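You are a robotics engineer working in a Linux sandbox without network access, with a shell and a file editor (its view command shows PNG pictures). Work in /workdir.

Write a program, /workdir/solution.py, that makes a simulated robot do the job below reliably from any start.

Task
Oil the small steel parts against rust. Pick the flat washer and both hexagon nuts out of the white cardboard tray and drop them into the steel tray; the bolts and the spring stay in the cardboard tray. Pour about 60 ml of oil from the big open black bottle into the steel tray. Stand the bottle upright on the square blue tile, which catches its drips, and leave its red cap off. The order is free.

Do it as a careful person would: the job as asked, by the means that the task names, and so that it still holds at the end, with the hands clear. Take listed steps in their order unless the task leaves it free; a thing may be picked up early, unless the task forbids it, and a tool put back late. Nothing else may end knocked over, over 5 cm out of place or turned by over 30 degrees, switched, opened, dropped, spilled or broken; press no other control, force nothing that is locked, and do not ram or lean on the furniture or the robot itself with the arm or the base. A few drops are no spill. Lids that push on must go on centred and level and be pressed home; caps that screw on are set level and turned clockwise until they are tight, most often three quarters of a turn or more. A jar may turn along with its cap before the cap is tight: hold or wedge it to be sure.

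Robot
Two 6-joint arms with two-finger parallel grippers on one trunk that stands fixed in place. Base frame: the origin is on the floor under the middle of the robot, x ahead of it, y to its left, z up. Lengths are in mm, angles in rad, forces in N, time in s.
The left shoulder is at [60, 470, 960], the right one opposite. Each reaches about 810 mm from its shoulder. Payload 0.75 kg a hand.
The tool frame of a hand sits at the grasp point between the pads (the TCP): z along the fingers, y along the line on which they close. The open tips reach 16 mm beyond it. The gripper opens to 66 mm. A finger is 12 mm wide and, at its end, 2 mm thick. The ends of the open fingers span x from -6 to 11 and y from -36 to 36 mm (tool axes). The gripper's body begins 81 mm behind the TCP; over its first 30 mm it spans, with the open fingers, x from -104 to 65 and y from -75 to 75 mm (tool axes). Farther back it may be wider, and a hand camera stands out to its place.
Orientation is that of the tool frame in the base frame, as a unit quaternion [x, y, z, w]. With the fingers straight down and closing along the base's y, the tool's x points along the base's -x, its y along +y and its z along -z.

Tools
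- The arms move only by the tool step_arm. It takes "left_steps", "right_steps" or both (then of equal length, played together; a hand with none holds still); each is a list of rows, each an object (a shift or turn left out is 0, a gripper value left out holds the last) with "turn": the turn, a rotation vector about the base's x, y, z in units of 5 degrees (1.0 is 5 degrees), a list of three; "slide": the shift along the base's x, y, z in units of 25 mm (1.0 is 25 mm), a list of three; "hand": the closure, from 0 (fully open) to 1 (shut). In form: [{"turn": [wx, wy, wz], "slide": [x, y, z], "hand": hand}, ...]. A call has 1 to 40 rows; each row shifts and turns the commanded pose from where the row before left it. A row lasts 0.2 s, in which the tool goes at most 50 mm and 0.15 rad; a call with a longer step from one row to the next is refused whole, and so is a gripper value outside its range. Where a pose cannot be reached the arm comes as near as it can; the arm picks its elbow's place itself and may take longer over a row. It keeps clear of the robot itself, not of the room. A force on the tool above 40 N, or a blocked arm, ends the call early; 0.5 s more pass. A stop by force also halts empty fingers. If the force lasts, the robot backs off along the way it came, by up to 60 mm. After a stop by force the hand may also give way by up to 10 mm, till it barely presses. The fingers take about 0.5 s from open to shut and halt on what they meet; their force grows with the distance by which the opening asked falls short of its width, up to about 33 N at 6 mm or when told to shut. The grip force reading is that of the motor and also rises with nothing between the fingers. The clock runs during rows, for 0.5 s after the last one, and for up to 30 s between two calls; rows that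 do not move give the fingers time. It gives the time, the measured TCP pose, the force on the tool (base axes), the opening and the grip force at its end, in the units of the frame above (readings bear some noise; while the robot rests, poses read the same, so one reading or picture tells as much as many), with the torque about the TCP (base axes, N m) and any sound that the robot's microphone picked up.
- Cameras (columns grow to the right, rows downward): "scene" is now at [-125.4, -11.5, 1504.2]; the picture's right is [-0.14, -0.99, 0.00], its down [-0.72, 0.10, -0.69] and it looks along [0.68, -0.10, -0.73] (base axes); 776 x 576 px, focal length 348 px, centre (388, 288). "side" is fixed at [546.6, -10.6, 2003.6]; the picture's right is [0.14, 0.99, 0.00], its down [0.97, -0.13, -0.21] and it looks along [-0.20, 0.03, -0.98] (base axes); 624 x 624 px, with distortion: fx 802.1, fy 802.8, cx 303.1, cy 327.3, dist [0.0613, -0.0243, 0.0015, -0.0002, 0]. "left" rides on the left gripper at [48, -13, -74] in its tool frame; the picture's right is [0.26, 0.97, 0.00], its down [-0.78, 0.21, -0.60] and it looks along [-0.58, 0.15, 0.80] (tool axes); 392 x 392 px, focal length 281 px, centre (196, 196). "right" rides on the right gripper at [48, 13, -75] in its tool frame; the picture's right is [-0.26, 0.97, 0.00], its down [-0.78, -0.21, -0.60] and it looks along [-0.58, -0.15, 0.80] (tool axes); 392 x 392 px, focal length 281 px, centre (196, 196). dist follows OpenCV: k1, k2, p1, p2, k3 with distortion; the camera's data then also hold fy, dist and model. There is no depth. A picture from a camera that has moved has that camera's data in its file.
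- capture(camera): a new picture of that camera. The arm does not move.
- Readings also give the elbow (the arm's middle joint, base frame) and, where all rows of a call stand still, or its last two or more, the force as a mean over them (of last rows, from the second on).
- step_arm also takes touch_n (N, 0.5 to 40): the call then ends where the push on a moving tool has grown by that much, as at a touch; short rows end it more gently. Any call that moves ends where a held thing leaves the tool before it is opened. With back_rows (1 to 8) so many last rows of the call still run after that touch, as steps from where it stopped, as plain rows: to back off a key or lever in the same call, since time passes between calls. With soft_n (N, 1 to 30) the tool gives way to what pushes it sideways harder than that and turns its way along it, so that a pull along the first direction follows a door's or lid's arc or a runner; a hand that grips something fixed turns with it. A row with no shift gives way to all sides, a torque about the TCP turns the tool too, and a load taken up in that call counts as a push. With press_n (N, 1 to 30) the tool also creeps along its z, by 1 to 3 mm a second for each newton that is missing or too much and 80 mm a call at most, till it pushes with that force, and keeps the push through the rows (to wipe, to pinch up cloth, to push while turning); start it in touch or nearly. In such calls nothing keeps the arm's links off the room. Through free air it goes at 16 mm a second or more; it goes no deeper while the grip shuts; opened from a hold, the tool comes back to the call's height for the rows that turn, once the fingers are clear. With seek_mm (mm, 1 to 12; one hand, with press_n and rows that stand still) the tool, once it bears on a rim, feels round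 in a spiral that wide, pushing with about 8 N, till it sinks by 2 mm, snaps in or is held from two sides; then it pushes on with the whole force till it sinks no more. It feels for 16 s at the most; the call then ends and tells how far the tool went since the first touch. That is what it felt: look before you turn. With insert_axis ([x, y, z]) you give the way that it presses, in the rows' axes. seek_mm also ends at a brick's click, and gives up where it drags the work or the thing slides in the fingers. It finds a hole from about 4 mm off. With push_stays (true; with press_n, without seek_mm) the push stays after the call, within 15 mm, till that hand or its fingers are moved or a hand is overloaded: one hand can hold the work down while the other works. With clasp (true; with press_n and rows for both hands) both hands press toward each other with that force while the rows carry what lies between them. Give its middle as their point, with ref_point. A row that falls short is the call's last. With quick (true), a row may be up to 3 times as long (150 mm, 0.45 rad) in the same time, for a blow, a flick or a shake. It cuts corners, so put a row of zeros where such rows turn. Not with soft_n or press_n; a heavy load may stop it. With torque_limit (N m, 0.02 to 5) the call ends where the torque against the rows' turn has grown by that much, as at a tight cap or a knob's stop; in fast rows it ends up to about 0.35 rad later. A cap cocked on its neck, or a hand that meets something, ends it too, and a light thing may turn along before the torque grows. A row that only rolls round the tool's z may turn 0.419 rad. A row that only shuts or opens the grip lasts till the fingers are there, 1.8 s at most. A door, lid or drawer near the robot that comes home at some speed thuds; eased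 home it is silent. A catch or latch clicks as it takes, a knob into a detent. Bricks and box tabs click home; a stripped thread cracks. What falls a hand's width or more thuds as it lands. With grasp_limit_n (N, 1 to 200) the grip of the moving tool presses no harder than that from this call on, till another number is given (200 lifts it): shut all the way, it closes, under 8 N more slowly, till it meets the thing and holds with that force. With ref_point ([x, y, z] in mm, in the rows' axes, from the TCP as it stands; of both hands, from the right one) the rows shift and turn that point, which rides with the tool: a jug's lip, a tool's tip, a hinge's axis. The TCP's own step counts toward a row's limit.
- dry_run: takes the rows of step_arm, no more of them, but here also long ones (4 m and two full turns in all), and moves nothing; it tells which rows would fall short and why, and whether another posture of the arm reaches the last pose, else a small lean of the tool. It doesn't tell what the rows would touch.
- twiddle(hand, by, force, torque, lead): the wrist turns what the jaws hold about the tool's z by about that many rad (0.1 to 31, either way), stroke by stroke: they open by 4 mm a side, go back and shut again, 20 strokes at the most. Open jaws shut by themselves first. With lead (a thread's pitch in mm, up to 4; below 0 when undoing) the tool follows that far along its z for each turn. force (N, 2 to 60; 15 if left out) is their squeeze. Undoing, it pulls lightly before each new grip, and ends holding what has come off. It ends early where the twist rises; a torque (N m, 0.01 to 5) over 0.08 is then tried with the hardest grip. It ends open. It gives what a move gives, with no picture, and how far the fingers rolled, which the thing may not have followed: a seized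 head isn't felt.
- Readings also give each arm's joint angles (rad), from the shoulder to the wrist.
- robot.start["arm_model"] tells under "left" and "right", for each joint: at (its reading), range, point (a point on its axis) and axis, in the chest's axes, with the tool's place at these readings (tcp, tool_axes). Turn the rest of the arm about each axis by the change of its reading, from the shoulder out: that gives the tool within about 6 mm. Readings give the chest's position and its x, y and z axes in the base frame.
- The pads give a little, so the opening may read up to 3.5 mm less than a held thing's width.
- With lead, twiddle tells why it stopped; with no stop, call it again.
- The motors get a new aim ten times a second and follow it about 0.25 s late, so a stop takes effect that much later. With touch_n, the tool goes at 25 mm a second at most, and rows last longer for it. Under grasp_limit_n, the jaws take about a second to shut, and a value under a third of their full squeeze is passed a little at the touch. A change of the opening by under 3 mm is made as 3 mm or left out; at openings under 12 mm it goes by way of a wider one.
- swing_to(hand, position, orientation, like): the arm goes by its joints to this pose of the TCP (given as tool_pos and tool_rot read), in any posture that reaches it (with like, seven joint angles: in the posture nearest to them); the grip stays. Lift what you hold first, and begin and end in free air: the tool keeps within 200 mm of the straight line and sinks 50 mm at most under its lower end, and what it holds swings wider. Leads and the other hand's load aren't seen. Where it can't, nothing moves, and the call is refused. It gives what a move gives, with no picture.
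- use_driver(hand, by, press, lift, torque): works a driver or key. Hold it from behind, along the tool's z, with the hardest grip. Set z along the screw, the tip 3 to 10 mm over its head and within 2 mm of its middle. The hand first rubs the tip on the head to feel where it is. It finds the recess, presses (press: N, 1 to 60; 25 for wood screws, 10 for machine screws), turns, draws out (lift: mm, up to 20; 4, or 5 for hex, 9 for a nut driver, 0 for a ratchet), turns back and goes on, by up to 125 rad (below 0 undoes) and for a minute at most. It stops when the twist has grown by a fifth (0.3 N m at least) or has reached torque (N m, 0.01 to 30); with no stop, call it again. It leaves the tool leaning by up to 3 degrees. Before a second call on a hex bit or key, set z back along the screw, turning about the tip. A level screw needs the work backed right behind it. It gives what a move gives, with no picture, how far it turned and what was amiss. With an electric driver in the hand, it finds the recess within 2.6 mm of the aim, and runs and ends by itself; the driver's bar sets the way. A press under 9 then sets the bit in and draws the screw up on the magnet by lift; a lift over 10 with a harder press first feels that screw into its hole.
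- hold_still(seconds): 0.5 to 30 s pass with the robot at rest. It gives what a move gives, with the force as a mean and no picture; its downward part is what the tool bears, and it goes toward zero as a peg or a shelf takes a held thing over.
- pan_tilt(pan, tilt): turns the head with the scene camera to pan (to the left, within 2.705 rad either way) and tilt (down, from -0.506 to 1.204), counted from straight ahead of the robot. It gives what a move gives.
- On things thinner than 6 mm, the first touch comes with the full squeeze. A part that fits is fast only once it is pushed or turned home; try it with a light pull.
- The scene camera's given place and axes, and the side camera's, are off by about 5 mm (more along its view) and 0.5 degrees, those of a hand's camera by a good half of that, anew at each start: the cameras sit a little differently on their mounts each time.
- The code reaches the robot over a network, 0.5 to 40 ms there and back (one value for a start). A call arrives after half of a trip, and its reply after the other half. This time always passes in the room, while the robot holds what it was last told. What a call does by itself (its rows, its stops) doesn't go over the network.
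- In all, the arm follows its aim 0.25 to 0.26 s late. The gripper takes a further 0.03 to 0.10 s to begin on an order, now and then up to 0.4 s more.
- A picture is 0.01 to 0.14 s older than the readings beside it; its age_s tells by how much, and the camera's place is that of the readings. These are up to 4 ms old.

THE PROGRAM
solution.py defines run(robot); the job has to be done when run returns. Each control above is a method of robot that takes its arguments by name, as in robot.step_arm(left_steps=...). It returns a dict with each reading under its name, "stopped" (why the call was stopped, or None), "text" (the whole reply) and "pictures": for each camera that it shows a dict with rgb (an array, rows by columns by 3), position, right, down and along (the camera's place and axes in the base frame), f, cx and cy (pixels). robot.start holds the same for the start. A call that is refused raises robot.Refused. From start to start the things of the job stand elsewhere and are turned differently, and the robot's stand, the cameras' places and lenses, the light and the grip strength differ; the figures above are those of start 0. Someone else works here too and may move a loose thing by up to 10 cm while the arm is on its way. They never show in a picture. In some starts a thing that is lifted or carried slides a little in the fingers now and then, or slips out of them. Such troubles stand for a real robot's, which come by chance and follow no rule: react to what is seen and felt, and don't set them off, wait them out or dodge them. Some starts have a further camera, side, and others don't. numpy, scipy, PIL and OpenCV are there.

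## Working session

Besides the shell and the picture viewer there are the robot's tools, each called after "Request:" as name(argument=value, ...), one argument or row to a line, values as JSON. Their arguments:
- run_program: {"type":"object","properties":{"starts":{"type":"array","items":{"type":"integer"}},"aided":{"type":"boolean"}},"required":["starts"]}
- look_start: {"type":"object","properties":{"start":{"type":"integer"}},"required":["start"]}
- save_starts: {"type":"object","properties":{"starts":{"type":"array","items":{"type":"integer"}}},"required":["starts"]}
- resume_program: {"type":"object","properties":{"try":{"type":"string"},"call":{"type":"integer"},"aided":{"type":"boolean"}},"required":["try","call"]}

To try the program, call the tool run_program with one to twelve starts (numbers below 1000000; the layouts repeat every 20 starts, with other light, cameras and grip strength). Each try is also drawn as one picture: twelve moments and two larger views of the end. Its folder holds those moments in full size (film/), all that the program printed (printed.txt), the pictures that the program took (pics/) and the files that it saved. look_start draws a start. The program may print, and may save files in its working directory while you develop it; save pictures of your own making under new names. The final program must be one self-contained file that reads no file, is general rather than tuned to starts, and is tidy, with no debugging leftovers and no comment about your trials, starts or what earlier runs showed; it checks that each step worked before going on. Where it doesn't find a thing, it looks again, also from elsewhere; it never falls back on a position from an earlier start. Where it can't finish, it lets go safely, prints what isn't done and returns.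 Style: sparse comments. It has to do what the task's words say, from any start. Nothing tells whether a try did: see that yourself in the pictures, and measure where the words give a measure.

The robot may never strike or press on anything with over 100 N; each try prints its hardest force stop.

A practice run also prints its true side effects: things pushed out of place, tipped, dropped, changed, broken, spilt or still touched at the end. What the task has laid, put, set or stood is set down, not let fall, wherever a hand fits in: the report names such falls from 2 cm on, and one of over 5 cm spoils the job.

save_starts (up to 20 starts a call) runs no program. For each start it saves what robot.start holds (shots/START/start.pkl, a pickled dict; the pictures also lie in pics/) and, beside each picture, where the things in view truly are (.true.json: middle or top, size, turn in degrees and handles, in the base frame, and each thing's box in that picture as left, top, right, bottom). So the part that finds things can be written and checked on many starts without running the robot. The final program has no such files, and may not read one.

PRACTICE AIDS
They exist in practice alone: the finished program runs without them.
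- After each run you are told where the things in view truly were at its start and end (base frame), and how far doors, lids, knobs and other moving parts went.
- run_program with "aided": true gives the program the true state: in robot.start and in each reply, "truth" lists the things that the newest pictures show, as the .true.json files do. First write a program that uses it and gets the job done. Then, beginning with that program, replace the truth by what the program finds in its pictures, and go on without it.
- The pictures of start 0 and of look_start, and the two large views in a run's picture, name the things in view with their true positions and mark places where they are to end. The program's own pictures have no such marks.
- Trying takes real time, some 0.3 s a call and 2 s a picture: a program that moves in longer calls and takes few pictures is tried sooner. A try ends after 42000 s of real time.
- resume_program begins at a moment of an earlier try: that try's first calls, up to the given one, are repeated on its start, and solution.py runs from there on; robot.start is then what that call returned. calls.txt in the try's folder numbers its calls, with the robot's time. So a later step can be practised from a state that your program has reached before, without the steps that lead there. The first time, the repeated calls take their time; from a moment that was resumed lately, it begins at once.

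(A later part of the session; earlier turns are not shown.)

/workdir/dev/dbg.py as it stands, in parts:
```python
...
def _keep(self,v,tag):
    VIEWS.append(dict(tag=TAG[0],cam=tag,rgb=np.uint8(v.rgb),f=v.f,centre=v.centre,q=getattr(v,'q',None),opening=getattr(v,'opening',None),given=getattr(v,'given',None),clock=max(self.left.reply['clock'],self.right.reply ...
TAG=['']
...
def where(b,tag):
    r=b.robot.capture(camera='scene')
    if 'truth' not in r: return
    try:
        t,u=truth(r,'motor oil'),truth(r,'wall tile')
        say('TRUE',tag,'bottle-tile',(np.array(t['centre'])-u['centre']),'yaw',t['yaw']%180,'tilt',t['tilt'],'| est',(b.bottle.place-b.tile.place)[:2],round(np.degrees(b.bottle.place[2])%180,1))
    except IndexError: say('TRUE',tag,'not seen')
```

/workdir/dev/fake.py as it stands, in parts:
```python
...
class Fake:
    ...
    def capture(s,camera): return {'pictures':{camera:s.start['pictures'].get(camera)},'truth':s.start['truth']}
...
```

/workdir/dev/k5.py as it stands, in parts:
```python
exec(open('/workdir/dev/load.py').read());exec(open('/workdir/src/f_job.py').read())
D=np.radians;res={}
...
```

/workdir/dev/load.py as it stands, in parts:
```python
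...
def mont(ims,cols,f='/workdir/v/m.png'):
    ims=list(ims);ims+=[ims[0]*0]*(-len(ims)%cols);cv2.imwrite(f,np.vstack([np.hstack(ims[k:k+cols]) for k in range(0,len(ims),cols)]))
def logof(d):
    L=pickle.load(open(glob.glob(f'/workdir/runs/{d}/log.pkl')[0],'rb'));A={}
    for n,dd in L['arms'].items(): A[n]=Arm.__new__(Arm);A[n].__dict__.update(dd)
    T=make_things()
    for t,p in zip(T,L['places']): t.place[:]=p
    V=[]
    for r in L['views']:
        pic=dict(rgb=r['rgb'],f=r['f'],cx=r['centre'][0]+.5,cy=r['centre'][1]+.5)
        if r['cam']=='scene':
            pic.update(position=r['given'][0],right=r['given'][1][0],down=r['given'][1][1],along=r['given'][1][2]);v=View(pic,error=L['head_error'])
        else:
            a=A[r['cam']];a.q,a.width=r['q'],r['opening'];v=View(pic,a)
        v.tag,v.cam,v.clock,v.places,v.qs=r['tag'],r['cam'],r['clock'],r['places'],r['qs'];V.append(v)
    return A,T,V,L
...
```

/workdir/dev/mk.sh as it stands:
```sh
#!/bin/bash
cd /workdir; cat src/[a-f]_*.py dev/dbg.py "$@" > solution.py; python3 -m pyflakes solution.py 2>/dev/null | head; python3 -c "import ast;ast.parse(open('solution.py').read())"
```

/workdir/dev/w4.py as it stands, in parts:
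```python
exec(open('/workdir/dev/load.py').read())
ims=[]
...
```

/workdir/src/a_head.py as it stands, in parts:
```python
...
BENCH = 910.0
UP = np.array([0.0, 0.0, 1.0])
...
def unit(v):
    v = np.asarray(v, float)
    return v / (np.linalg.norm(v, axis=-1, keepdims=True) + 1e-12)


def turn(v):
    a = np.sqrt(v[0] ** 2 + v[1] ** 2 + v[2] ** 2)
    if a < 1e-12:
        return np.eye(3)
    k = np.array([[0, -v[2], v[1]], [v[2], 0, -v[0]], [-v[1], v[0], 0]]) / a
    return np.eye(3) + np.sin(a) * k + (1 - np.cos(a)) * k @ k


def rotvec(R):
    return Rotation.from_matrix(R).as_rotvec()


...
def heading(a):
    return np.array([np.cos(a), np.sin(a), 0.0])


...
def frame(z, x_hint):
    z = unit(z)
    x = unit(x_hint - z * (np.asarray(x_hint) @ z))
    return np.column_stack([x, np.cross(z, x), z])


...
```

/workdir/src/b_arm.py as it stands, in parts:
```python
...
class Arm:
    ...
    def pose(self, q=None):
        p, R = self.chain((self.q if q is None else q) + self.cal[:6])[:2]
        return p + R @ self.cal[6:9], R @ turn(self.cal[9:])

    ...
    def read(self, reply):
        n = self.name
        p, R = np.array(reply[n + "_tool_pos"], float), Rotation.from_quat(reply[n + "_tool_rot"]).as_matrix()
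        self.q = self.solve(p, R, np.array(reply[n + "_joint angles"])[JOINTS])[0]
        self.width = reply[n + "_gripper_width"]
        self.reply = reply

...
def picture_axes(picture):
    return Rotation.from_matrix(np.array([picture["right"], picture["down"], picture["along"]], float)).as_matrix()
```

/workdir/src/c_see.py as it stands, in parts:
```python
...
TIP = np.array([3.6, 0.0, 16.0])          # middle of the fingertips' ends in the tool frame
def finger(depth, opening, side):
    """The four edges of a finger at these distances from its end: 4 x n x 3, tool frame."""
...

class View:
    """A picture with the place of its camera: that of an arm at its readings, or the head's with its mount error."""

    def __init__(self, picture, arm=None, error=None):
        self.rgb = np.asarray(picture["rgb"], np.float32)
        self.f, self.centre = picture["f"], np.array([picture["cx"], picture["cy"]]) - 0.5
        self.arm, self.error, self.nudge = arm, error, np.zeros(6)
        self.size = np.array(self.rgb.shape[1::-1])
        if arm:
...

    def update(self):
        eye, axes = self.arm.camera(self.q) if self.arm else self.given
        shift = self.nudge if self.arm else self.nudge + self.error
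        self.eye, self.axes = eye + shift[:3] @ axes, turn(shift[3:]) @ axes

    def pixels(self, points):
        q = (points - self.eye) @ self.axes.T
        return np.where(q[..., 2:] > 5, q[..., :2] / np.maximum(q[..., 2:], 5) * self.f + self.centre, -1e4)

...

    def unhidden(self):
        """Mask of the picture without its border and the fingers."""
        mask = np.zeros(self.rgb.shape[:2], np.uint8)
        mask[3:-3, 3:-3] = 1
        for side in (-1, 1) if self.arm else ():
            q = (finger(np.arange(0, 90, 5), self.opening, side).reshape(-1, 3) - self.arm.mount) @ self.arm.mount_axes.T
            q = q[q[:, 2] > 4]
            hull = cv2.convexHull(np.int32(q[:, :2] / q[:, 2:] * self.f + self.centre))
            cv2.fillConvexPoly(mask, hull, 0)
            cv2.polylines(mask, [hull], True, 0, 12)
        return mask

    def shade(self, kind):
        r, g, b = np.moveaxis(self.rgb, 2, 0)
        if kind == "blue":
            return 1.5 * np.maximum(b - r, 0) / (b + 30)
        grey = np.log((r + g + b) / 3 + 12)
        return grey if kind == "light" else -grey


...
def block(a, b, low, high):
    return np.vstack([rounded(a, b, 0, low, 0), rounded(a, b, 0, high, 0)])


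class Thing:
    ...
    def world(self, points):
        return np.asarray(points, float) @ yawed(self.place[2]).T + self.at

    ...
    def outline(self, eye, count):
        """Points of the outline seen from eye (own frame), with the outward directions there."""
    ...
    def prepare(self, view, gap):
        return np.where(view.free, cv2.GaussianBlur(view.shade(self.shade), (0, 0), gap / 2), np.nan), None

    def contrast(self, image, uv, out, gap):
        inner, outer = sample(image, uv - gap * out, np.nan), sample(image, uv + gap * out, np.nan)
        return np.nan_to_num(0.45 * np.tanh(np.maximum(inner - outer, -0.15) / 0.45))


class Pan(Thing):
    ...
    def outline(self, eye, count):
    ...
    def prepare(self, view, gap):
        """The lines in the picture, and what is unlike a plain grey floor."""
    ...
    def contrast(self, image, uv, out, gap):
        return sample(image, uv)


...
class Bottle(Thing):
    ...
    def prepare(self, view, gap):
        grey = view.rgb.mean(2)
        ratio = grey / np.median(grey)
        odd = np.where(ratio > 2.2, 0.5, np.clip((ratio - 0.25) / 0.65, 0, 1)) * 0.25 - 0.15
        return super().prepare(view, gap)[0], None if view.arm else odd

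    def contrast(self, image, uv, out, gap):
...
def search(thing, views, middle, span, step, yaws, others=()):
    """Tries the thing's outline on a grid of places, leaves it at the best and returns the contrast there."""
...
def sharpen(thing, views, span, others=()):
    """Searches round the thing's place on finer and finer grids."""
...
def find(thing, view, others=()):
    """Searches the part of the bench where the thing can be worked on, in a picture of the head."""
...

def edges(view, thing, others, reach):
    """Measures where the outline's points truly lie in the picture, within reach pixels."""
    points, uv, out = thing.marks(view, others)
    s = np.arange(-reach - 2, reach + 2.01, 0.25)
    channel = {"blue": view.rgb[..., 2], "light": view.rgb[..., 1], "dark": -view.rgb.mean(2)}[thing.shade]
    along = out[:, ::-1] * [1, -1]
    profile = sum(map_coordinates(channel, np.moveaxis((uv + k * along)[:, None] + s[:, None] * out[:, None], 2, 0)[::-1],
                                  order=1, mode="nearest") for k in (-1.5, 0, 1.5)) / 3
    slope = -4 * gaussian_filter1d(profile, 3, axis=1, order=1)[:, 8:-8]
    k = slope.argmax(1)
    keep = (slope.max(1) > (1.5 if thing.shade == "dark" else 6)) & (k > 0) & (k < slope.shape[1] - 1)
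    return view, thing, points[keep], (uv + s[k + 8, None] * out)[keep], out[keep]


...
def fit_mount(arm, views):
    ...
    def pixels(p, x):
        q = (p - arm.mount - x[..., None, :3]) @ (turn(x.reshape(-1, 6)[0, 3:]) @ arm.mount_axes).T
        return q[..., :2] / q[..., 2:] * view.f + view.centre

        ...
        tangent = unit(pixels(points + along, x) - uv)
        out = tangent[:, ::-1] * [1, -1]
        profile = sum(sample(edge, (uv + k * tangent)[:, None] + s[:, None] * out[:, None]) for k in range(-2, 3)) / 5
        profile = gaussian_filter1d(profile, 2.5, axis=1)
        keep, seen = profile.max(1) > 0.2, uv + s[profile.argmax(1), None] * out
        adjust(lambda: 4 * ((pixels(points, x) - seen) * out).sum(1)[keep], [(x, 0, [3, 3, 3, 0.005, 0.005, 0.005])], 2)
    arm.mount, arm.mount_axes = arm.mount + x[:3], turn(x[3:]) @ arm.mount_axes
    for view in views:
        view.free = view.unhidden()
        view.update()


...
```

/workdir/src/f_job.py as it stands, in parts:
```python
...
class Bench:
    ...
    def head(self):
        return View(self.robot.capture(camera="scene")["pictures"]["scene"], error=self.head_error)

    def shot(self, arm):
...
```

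View /workdir/v/m.png

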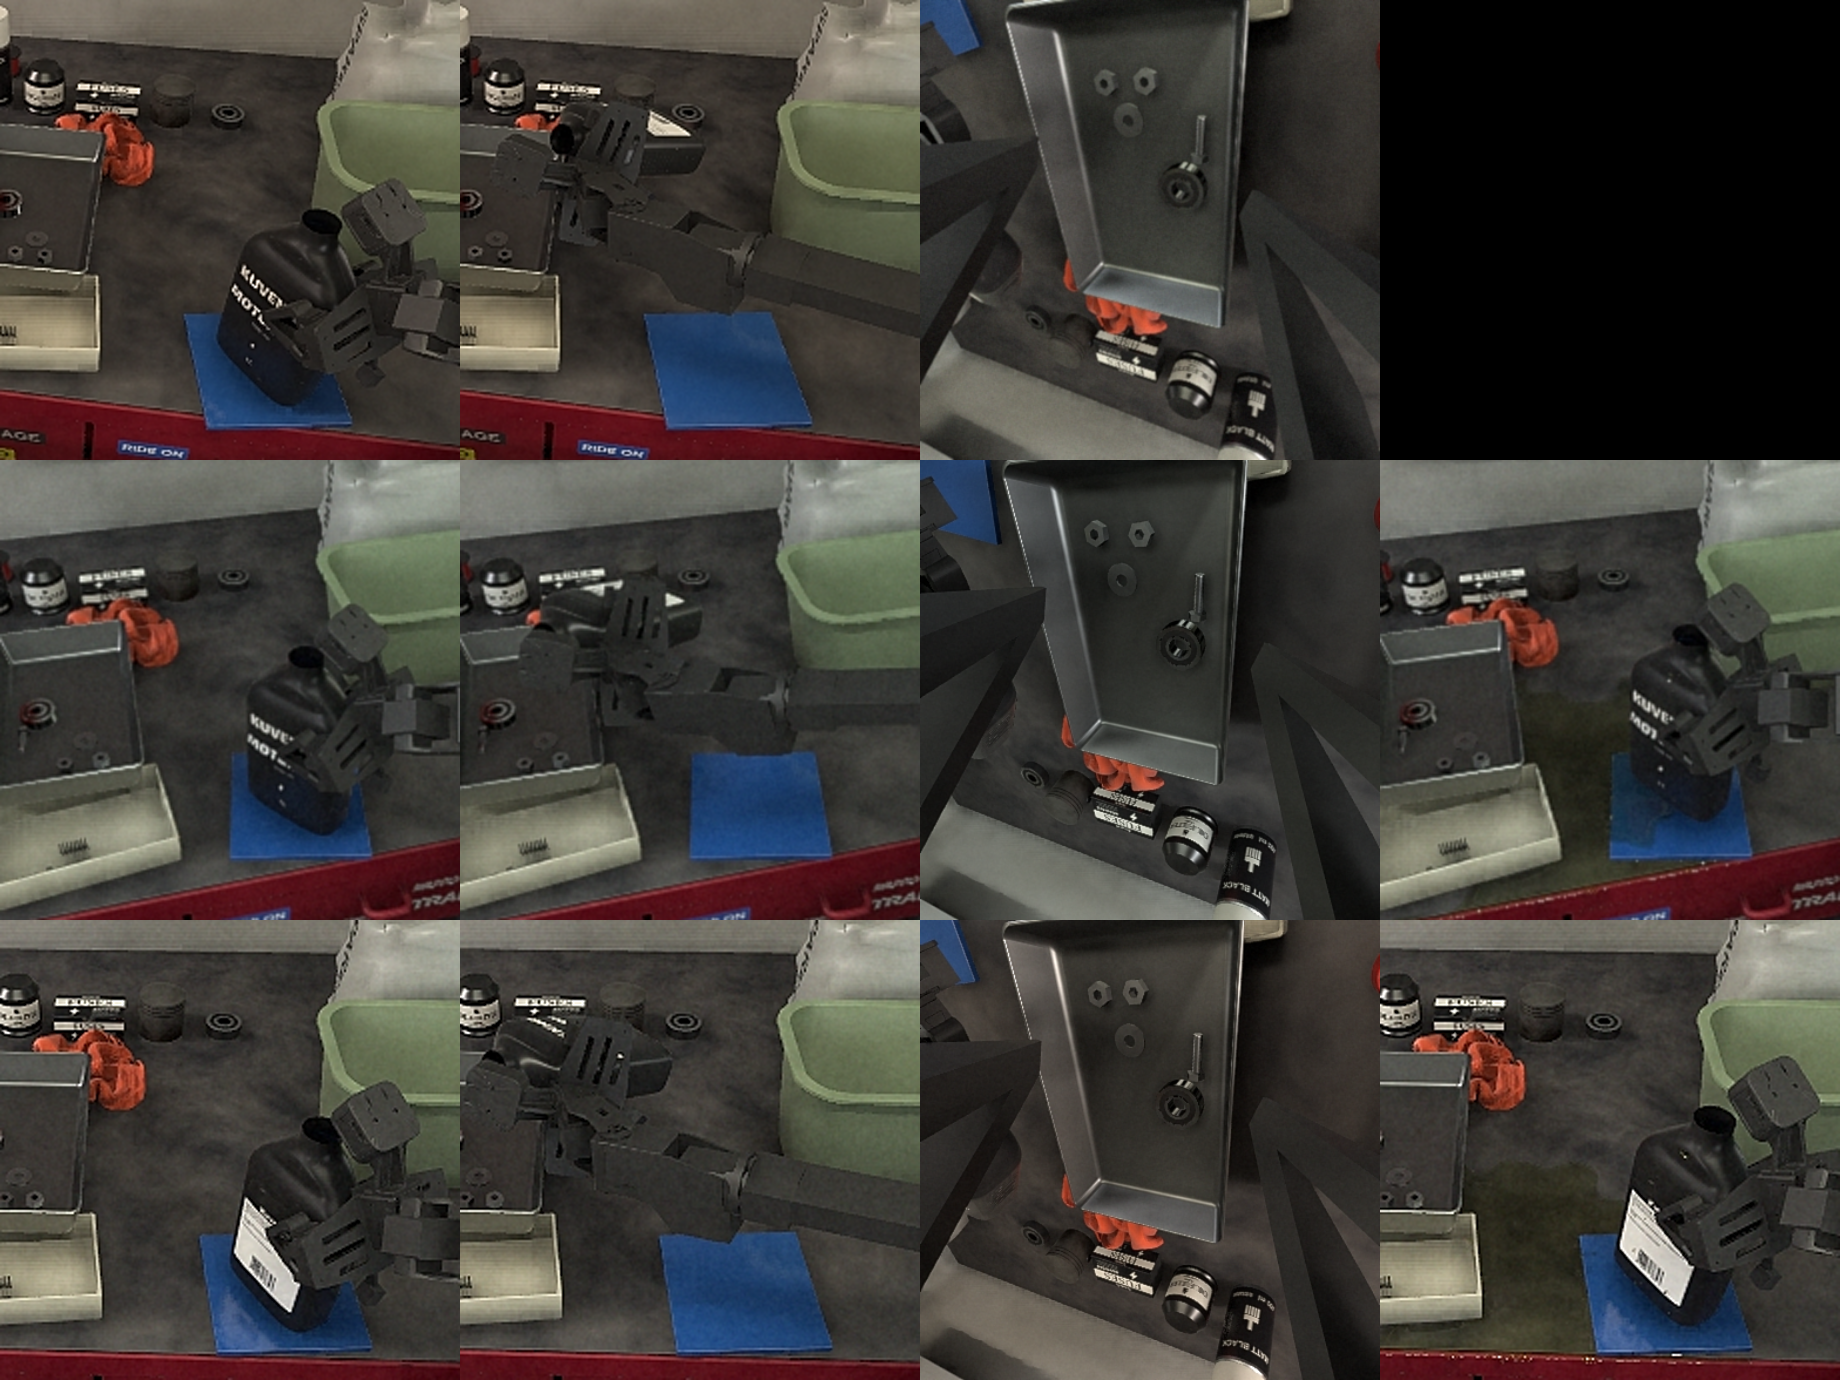

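```bash
cd /workdir && cp -r src /tmp/src_v5 && python3 - <<'EOF'
import re
p='src/c_see.py';s=open(p).read()
old=s[s.index('class View:'):s.index('    def update(self):')]
new='''def hand_blocks(arm):
    """Corners of blocks that hold the fingers, their rail, the wrist, the bracket and the camera, in the tool frame."""
    fingers = [finger(np.arange(0, 97, 4), arm.width, side).reshape(-1, 3) for side in (-1, 1)]
    return fingers + [block(42, 76, -115, -81), block(40, 40, -280, -81), block(34, 25, -130, -81) - [70, 0, 0],
                      block(14, 14, -35, 8) + arm.mount]


class View:
    """A picture with the place of its camera: that of an arm at its readings, or the head's with its mount error."""

    def __init__(self, picture, arm=None, error=None):
        self.rgb = np.asarray(picture["rgb"], np.float32)
        self.f, self.centre = picture["f"], np.array([picture["cx"], picture["cy"]]) - 0.5
        self.arm, self.error, self.nudge = arm, error, np.zeros(6)
        if arm:
            self.q, self.opening = arm.q.copy(), arm.width
        else:
            self.given = np.array(picture["position"], float), picture_axes(picture)
        self.unmask()

    def unmask(self):
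        """Frees the whole picture but for its border and the camera's own fingers."""
        self.update()
        self.free = np.zeros(self.rgb.shape[:2], np.uint8)
        self.free[3:-3, 3:-3] = 1
        if self.arm:
            self.mask([finger(np.arange(0, 90, 5), self.opening, side).reshape(-1, 3) for side in (-1, 1)], self.arm.pose(self.q), 12)

    def mask(self, blocks, pose, margin):
        for corners in blocks:
            q = (pose[0] + corners @ pose[1].T - self.eye) @ self.axes.T
            q = q[q[:, 2] > 4]
            if len(q) > 2:
                hull = cv2.convexHull(np.int32(q[:, :2] / q[:, 2:] * self.f + self.centre))
                cv2.fillConvexPoly(self.free, hull, 0)
                cv2.polylines(self.free, [hull], True, 0, margin)

'''
s=s.replace(old,new)
old=s[s.index('    def unhidden(self):'):s.index('    def shade(self, kind):')]
s=s.replace(old,'')
s=s.replace('''        view.free = view.unhidden()
        view.update()
''','''        view.unmask()
''')
s=s.replace('''None if view.arm else odd
''','''None if view.arm else np.where(view.free, odd, -0.15)
''')
s=s.replace('''def edges(view, thing, others, reach):''','''def seat(bottle, views, foot, attitude, pivot, axis):
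    """Finds how the bottle has slid down and swung in jaws that close along axis at pivot; returns foot, attitude and contrast."""
    for span, drop, swing in (12, 90, 0.3), (4, 0, 0.08), (1.5, 0, 0.03):
        along = frame(attitude[:, 2], axis)
        grid = np.meshgrid(0, np.linspace(-span, span, 9), np.arange(-span - drop, span + 0.1, span / 4))
        shifts, turns = np.stack(grid, -1).reshape(-1, 3) @ along.T, [turn(a * axis) for a in np.linspace(-swing, swing, 17)]
        scores = np.zeros((len(turns), len(shifts)))
        for view in views:
            gap = max(0.15 * span * view.f / np.linalg.norm(pivot - view.eye), 1.2)
            image = bottle.prepare(view, gap)[0]
            points, out = (a @ attitude.T for a in bottle.outline(bottle.world((view.eye - foot) @ attitude), 160))
            for i, R in enumerate(turns):
                uv = view.pixels(pivot + (foot + points - pivot) @ R.T + shifts[:, None])
                scores[i] += bottle.contrast(image, uv, unit((out @ R.T @ view.axes.T)[:, :2]), gap).mean(1) / len(views)
        i, k = np.unravel_index(scores.argmax(), scores.shape)
        foot, attitude = pivot + turns[i] @ (foot - pivot) + shifts[k], turns[i] @ attitude
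    return foot, attitude, scores[i, k]


def edges(view, thing, others, reach):''')
open(p,'w').write(s)
p='src/f_job.py';s=open(p).read()
s=s.replace('''        return View(self.robot.capture(camera="scene")["pictures"]["scene"], error=self.head_error)
''','''        view = View(self.robot.capture(camera="scene")["pictures"]["scene"], error=self.head_error)
        view.mask(hand_blocks(self.right), self.right.pose(), 2)
        return view
''')
open(p,'w').write(s)
p='dev/load.py';s=open(p).read()
s=s.replace("v=View(pic,error=L['head_error'])","v=View(pic,error=L['head_error']);a=A['right'];a.width=r.get('rw',56);v.mask(hand_blocks(a),a.pose(r['qs'][1]),2)")
open(p,'w').write(s)
p='dev/dbg.py';s=open(p).read()
s=s.replace("dict(tag=TAG[0],","dict(rw=self.right.width,hold=self.hold,tag=TAG[0],")
open(p,'w').write(s)
EOF
grep -n "\.size" src/*.py
cat > dev/w5.py <<'EOF'
exec(open('/workdir/dev/load.py').read())
import re
ims=[]
def scene(d,n,L,A,q):
    j=json.load(open(f'/workdir/runs/{d}/pics/{n}_scene.json'));j['rgb']=cv2.imread(f'/workdir/runs/{d}/pics/{n}_scene.png')[...,::-1]
    v=View(j,error=L['head_error']);a=A['right'];a.width=55;v.mask(hand_blocks(a),a.pose(q),2);return v
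def drawh(v,b,foot,att,s=2):
    m=cv2.resize(np.uint8(255*(v.rgb[...,::-1]/255)**.6),None,fx=s,fy=s,interpolation=cv2.INTER_CUBIC)
    e=cv2.Canny(cv2.resize(v.free*255,None,fx=s,fy=s,interpolation=0),50,100);m[e>0]=(255,0,255)
    pts=b.outline(b.world((v.eye-foot)@att),90)[0]
    for u in v.pixels(foot+pts@att.T): cv2.circle(m,tuple(np.int32((u+.5)*s)),1,(0,255,255),-1)
    c=np.int32(v.pixels(foot+att@[0,0,110])*s);return m[c[1]-140:c[1]+140,c[0]-140:c[0]+140]
for d in sorted(os.path.basename(x) for x in glob.glob('/workdir/runs/01[78]_*')):
    txt=open(f'/workdir/runs/{d}/out.txt').read()
    if 'TRUE tipped' not in txt: continue
    A,T,V,L=logof(d);r=A['right'];b=T[3]
    t=[float(l.split('t=')[1].split()[0]) for l in txt.splitlines() if l.startswith('grip') and ' r ' in l][1];vg=[v for v in V if abs(v.clock-t)<.06][-1]
    p,R=r.pose(vg.qs[1]);att=frame(UP-R[2,1]*R[:,1],R[:,2]);hold=R.T@(np.r_[vg.places[3][:2],918]-p)*[1,0,1],R.T@att
    vp=[v for v in V if v.tag=='pour'][0]
    fs=sorted(os.path.basename(f) for f in glob.glob(f'/workdir/runs/{d}/pics/*.png'));k=[i for i,f in enumerate(fs) if 'left' in f][-2]
    cases=[('held',scene(d,fs[k-2][:3],L,A,vg.qs[1]),vg.qs[1]),('tipped',scene(d,fs[k-1][:3],L,A,vp.qs[1]),vp.qs[1])]
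    cases+=[('back',v,v.qs[1]) for v in V if v.tag=='back' and v.cam=='scene'][:1]
    for tag,v,q in cases:
        p,R=r.pose(q);foot,att=p+R@hold[0],R@hold[1];t0=time.time()
        f,a,sc=seat(b,[v],foot,att,p+R@TIP,R[:,1])
        m=re.search(r'TRUE %s bottle-tile \[(.*?)\]'%tag,txt);tr=att.T@(np.array(m.group(1).split(),float)+np.r_[T[0].place[:2],914]-foot)-[0,0,111.5] if m else None
        print(d,tag,'slide',att.T@(f+a@[0,0,111.5]-foot)-[0,0,111.5],'swing',np.degrees(rotvec(att.T@a))[1].round(1),'score',round(sc,3),'true',tr,round(time.time()-t0,1))
        ims.append(drawh(v,b,f,a))
    ims+=[ims[0]*0]*(3-len(cases))
mont(ims,6)
EOF
python3 dev/w5.py
```

```text
017_start0 held slide [ 1.42  0.   -0.98] swing 0.2 score 0.139 true [-0.97 -0.12  0.5 ] 0.2
017_start0 tipped slide [-16.16  -0.   -64.  ] swing -10.7 score 0.039 true [-1.17  0.39  1.18] 0.2
017_start14 held slide [ 1.88  0.   -3.03] swing -0.6 score 0.135 true [-1.65  0.37  0.49] 0.2
017_start14 tipped slide [ 16.85   0.   -16.47] swing 6.9 score 0.048 true [-1.71 -0.05 -0.55] 0.2
017_start14 back slide [ 0.09 -0.   -0.86] swing -1.1 score 0.136 true None 0.2
017_start3 held slide [-0.68 -0.    0.97] swing -0.2 score 0.141 true [-2.05 -0.9   0.5 ] 0.2
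017_start3 tipped slide [-4.96  0.   11.77] swing 13.4 score 0.046 true [-1.83 -0.31 -0.21] 0.2
017_start3 back slide [-1.45 -0.    1.58] swing -0.4 score 0.132 true None 0.2
017_start7 held slide [ 1.71 -0.   -2.96] swing 0.4 score 0.126 true [-0.63  0.62  0.5 ] 0.2
017_start7 tipped slide [ 6.93 -0.    5.25] swing -17.5 score 0.042 true [0.   2.28 2.95] 0.2
017_start7 back slide [ 1.85 -0.   -1.9 ] swing 1.1 score 0.106 true None 0.2
018_start1 held slide [-0.   -0.    0.62] swing -0.0 score 0.14 true [-0.65 -0.19  0.5 ] 0.2
018_start1 tipped slide [   8.71   -0.   -110.01] swing -14.3 score 0.051 true [-1.31 -0.24  0.07] 0.2
018_start1 back slide [-0.64 -0.    4.18] swing -1.4 score 0.097 true None 0.2
018_start11 held slide [-1.29  0.   -0.33] swing 0.4 score 0.135 true [-2.97 -2.24  0.5 ] 0.2
018_start11 tipped slide [3.03 0.   3.26] swing -21.3 score 0.047 true [-1.85 -2.48 -4.25] 0.2
018_start11 back slide [-1.42  0.   -0.3 ] swing -0.1 score 0.12 true None 0.2
018_start12 held slide [ 2.55  0.   -3.66] swing -0.4 score 0.146 true [-2.44  0.56  0.5 ] 0.2
018_start12 tipped slide [ 18.07  -0.   -31.92] swing 13.8 score 0.056 true [ -4.18   0.27 -28.84] 0.2
018_start12 back slide [ -8.82   0.   -21.4 ] swing 11.7 score 0.121 true None 0.2
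018_start4 held slide [ 1.35 -0.   -3.77] swing -0.1 score 0.148 true [-2.48  0.32  0.5 ] 0.2
018_start4 tipped slide [  5.67  -0.   -87.8 ] swing -19.6 score 0.053 true [-1.11  0.53  0.17] 0.2
018_start4 back slide [  0.23  -0.   -11.31] swing -0.4 score 0.151 true None 0.2
018_start9 held slide [2.32 0.   0.35] swing -0.2 score 0.149 true [ 0.33 -1.4   0.5 ] 0.2
018_start9 tipped slide [ 17.9    0.   -61.02] swing 16.3 score 0.06 true [ -0.48   0.35 -68.38] 0.2
```

View /workdir/v/m.png

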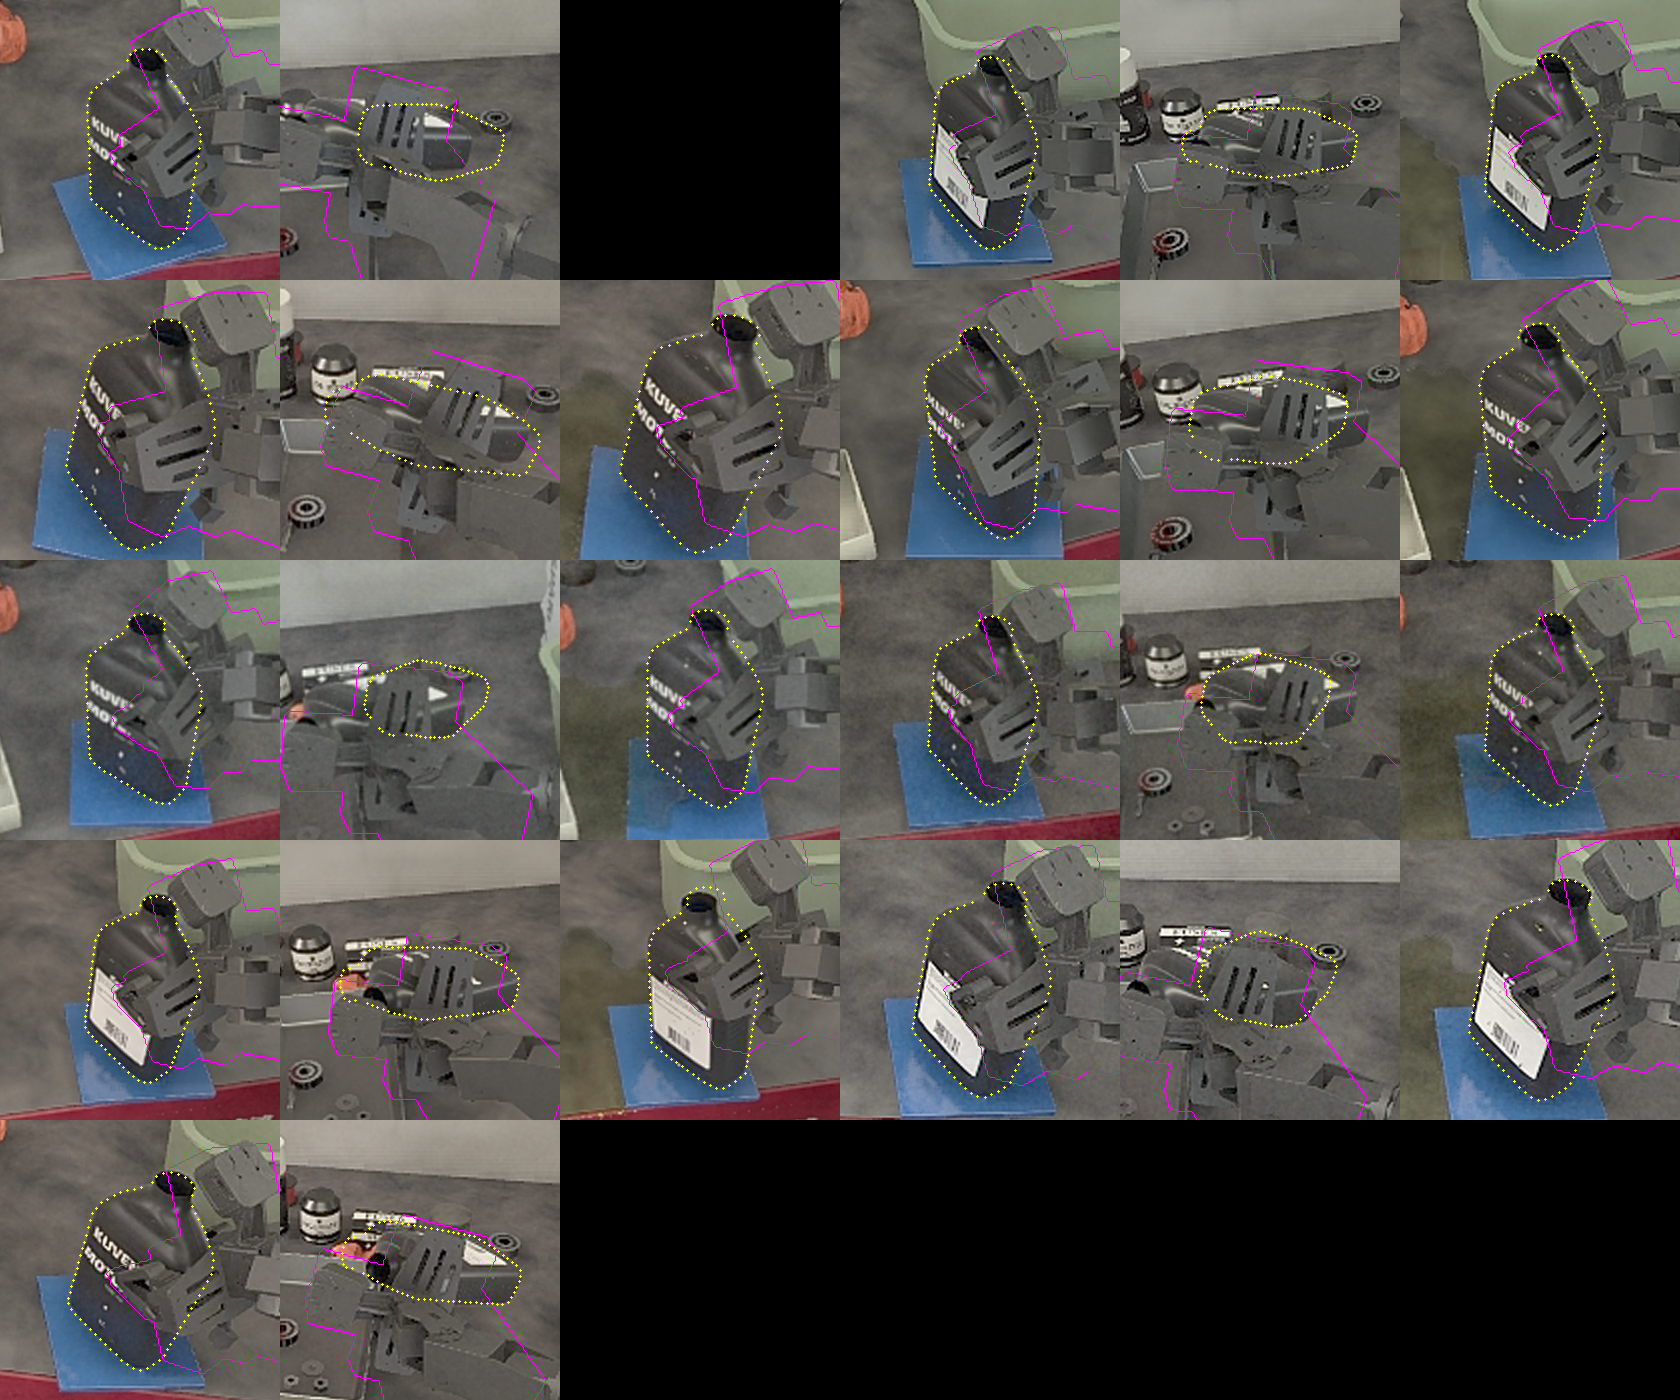

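```bash
cd /workdir && grep -H STOP runs/01[6-8]*/out.txt | cut -c1-230 | head -20; cat > dev/w6.py <<'EOF'
exec(open('/workdir/dev/load.py').read())
import re
from multiprocessing import Pool
def one(d):
    out=[]
    txt=open(f'/workdir/runs/{d}/out.txt').read().splitlines()
    A,T,V,L=logof(d);b=T[3];tr=None
    for l in txt:
        m=re.search(r'TRUE sighted bottle-tile \[(.*?)\] yaw (\S+)',l)
        if m: tr=np.array(m.group(1).split(),float);yaw=np.radians(float(m.group(2)))
        if l.startswith('pre') and len(out)<7:
            t=float(l.split('t=')[1].split()[0]);vs=[v for v in V if abs(v.clock-t)<.06][:2]
            for th,p in zip(T,vs[0].places): th.place[:]=p
            vs[0].unmask();A['right'].width=66;vs[0].mask(hand_blocks(A['right']),A['right'].pose(vs[0].qs[1]),2)
            b.foot=BENCH+8*(tr[2]>111);true_=np.r_[T[0].place[:2]+tr[:2],yaw];b.place[:]=true_+[2,-2,.02];old=b.place.copy()
            here=[sharpen(b,vs,s,T) for s in(14,6)][-1];near=b.place.copy()
            find(b,vs[0],T);there=[sharpen(b,vs,s,T) for s in(14,6)][-1];far=b.place.copy()
            sc=search(b,vs,old,6,.75,[old[2]],T);fix=b.place.copy()
            off=max(search(b,vs,old+25*heading(a),6,.75,[old[2]],T) for a in np.arange(8)*np.pi/4)
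            out.append(f"{d} {t} here {here:.3f} {(near-true_)[:2]} there {there:.3f} {(far-true_)[:2]} fixed {sc:.3f} {(fix-true_)[:2]} off {off:.3f}")
    return out
ds=sorted(os.path.basename(x) for x in glob.glob('/workdir/runs/01[78]_*'))
with Pool(4) as p:
    for o in p.map(one,ds): print('\n'.join(o))
EOF
nproc; OMP_NUM_THREADS=1 python3 dev/w6.py
```

```text
runs/018_start9/out.txt:STOP     t=397.8 r p=[ 314.7 -155.  1106.9] err=[0. 0. 0.] [0. 0. 0.] F=[-3.  -2.4 -2.7] S=-3.8 w=48.1 q=[1.0, -0.39, 2.13, -0.59, 0.51, 0.8] stopped in row 7 (right hand): the force on the tool passed its 
runs/018_start9/out.txt:STOP     t=399.1 r p=[ 314.2 -154.3 1106.7] err=[0. 0. 0.] [0. 0. 0.] F=[-0.6 -2.1 -3.7] S=-3.5 w=48.1 q=[1.0, -0.39, 2.14, -0.62, 0.51, 0.83] stopped in row 4 (right hand): the force on the tool passed its
runs/018_start9/out.txt:STOP     t=400.4 r p=[ 314.  -154.7 1106.1] err=[0. 0. 0.] [0. 0. 0.] F=[-1.1 -2.2 -4.3] S=-4.1 w=48.5 q=[1.0, -0.39, 2.14, -0.63, 0.5, 0.85] stopped in row 4 (right hand): the force on the tool passed its 
runs/018_start9/out.txt:STOP     t=401.6 r p=[ 314.6 -154.4 1106.2] err=[0. 0. 0.] [0. 0. 0.] F=[-0.4 -3.6 -3.7] S=-3.9 w=48.5 q=[1.0, -0.39, 2.15, -0.65, 0.49, 0.87] stopped in row 3 (right hand): the force on the tool passed its
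2
017_start0 107.0 here 0.267 [-0.66 -1.16] there 0.265 [-0.69 -1.23] fixed 0.233 [-2.5 -0.5] off 0.201
017_start0 111.4 here 0.245 [-1.22 -1.58] there 0.246 [-10.85   1.23] fixed 0.222 [-1.   -1.25] off 0.209
017_start0 168.0 here 0.248 [0.7  0.66] there 0.249 [0.97 0.73] fixed 0.231 [-0.25  1.  ] off 0.133
017_start14 107.8 here 0.286 [4.52 1.5 ] there 0.287 [4.37 1.56] fixed 0.275 [0.5 2.5] off 0.170
017_start14 112.1 here 0.259 [3.54 0.66] there 0.257 [6.19 0.72] fixed 0.250 [6.5 1. ] off 0.184
017_start14 171.4 here 0.249 [2.  1.5] there 0.250 [2.41 1.06] fixed 0.248 [2.75 1.  ] off 0.125
017_start3 105.8 here 0.293 [1.16 2.06] there 0.291 [1.   2.13] fixed 0.297 [1.25 2.5 ] off 0.154
017_start3 110.1 here 0.301 [0.6  2.06] there 0.301 [1.   2.13] fixed 0.299 [1.25 2.5 ] off 0.162
017_start3 171.4 here 0.249 [0.6 1.5] there 0.250 [1.16 1.93] fixed 0.243 [0.5 2.5] off 0.115
017_start7 108.3 here 0.289 [0.6 1.5] there 0.291 [0.83 1.43] fixed 0.277 [0.5  1.75] off 0.140
017_start7 112.6 here 0.277 [0.6 1.5] there 0.277 [0.83 1.43] fixed 0.273 [-0.25  1.75] off 0.155
017_start7 175.4 here 0.254 [2.56 1.5 ] there 0.253 [2.09 0.39] fixed 0.251 [2.75 1.  ] off 0.121

018_start1 230.7 here 0.300 [2.86 0.66] there 0.300 [2.85 0.7 ] fixed 0.309 [2.75 1.  ] off 0.178
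018_start1 235.4 here 0.290 [3.4 0.1] there 0.286 [ 3.41 -0.02] fixed 0.282 [3.5  0.25] off 0.192
018_start1 297.6 here 0.260 [ 0.88 -0.46] there 0.259 [ 1.15 -0.56] fixed 0.249 [1.25 1.  ] off 0.111
018_start11 227.2 here 0.253 [1.14 5.6 ] there 0.253 [1.01 5.89] fixed 0.208 [-2.5  4. ] off 0.167
018_start11 231.8 here 0.250 [0.74 6.4 ] there 0.250 [0.75 6.37] fixed 0.200 [-3.25  4.  ] off 0.176
018_start11 270.2 here 0.249 [0.46 5.  ] there 0.249 [-0.51  4.69] fixed 0.206 [-2.5  4. ] off 0.156
018_start11 275.2 here 0.244 [0.46 6.96] there 0.244 [0.05 6.65] fixed 0.192 [-2.5   3.25] off 0.171
018_start11 339.2 here 0.232 [3.06 1.6 ] there 0.234 [2.61 1.75] fixed 0.232 [2.   1.75] off 0.118
018_start12 229.8 here 0.269 [ 1.16 -0.46] there 0.270 [ 0.8  -0.12] fixed 0.264 [2.   1.75] off 0.220
018_start12 234.6 here 0.271 [ 1.38 -0.74] there 0.271 [ 1.86 -0.72] fixed 0.275 [ 1.25 -1.25] off 0.219
018_start12 272.7 here 0.274 [ 2.56 -0.46] there 0.273 [ 2.62 -0.26] fixed 0.269 [2.75 1.  ] off 0.220
018_start12 277.4 here 0.280 [ 1.58 -1.3 ] there 0.277 [ 1.86 -1.06] fixed 0.275 [ 2.75 -1.25] off 0.223
018_start12 316.1 here 0.268 [0.08 1.5 ] there 0.273 [0.12 1.42] fixed 0.269 [1.25 1.75] off 0.218
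018_start12 320.9 here 0.280 [ 1.3  -0.46] there 0.279 [ 1.5  -0.26] fixed 0.280 [ 2.  -0.5] off 0.220
018_start12 386.4 here 0.254 [ 4.14 -0.46] there 0.256 [ 4.28 -0.14] fixed 0.247 [5.   0.25] off 0.106

018_start19 248.9 here 0.271 [-0.94  2.34] there 0.272 [-1.79  2.73] fixed 0.271 [-1.75  1.75] off 0.202
018_start19 253.6 here 0.278 [-2.06  2.06] there 0.278 [-1.47  1.85] fixed 0.274 [-1.    1.75] off 0.208
018_start19 292.5 here 0.278 [-0.94  2.34] there 0.277 [-0.91  2.41] fixed 0.272 [-0.25  2.5 ] off 0.210
018_start19 297.4 here 0.276 [-2.06  2.06] there 0.275 [-1.47  2.41] fixed 0.270 [-0.25  2.5 ] off 0.215
018_start19 336.9 here 0.274 [-0.94  2.34] there 0.277 [-1.65  2.85] fixed 0.271 [-0.25  2.5 ] off 0.209
018_start19 341.4 here 0.281 [-1.5   2.34] there 0.280 [-1.47  2.41] fixed 0.271 [-0.25  2.5 ] off 0.216
018_start19 381.6 here 0.277 [-0.94  2.34] there 0.277 [-1.05  2.41] fixed 0.271 [-1.75  1.75] off 0.212
018_start4 231.2 here 0.271 [0.46 0.94] there 0.270 [1.48 1.01] fixed 0.265 [-1.75  1.75] off 0.154
018_start4 235.9 here 0.275 [1.72 0.66] there 0.279 [2.18 0.17] fixed 0.269 [2.75 0.25] off 0.198
018_start4 296.0 here 0.249 [3.96 0.94] there 0.250 [3.8  0.47] fixed 0.248 [2.75 1.  ] off 0.088
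018_start9 217.9 here 0.290 [1.16 3.6 ] there 0.290 [0.45 3.36] fixed 0.281 [1.25 4.  ] off 0.172
018_start9 222.4 here 0.289 [1.44 3.6 ] there 0.291 [1.13 3.92] fixed 0.275 [2. 4.] off 0.202
018_start9 284.8 here 0.264 [-0.1   0.94] there 0.263 [0.09 1.32] fixed 0.263 [-0.25  1.  ] off 0.126
```

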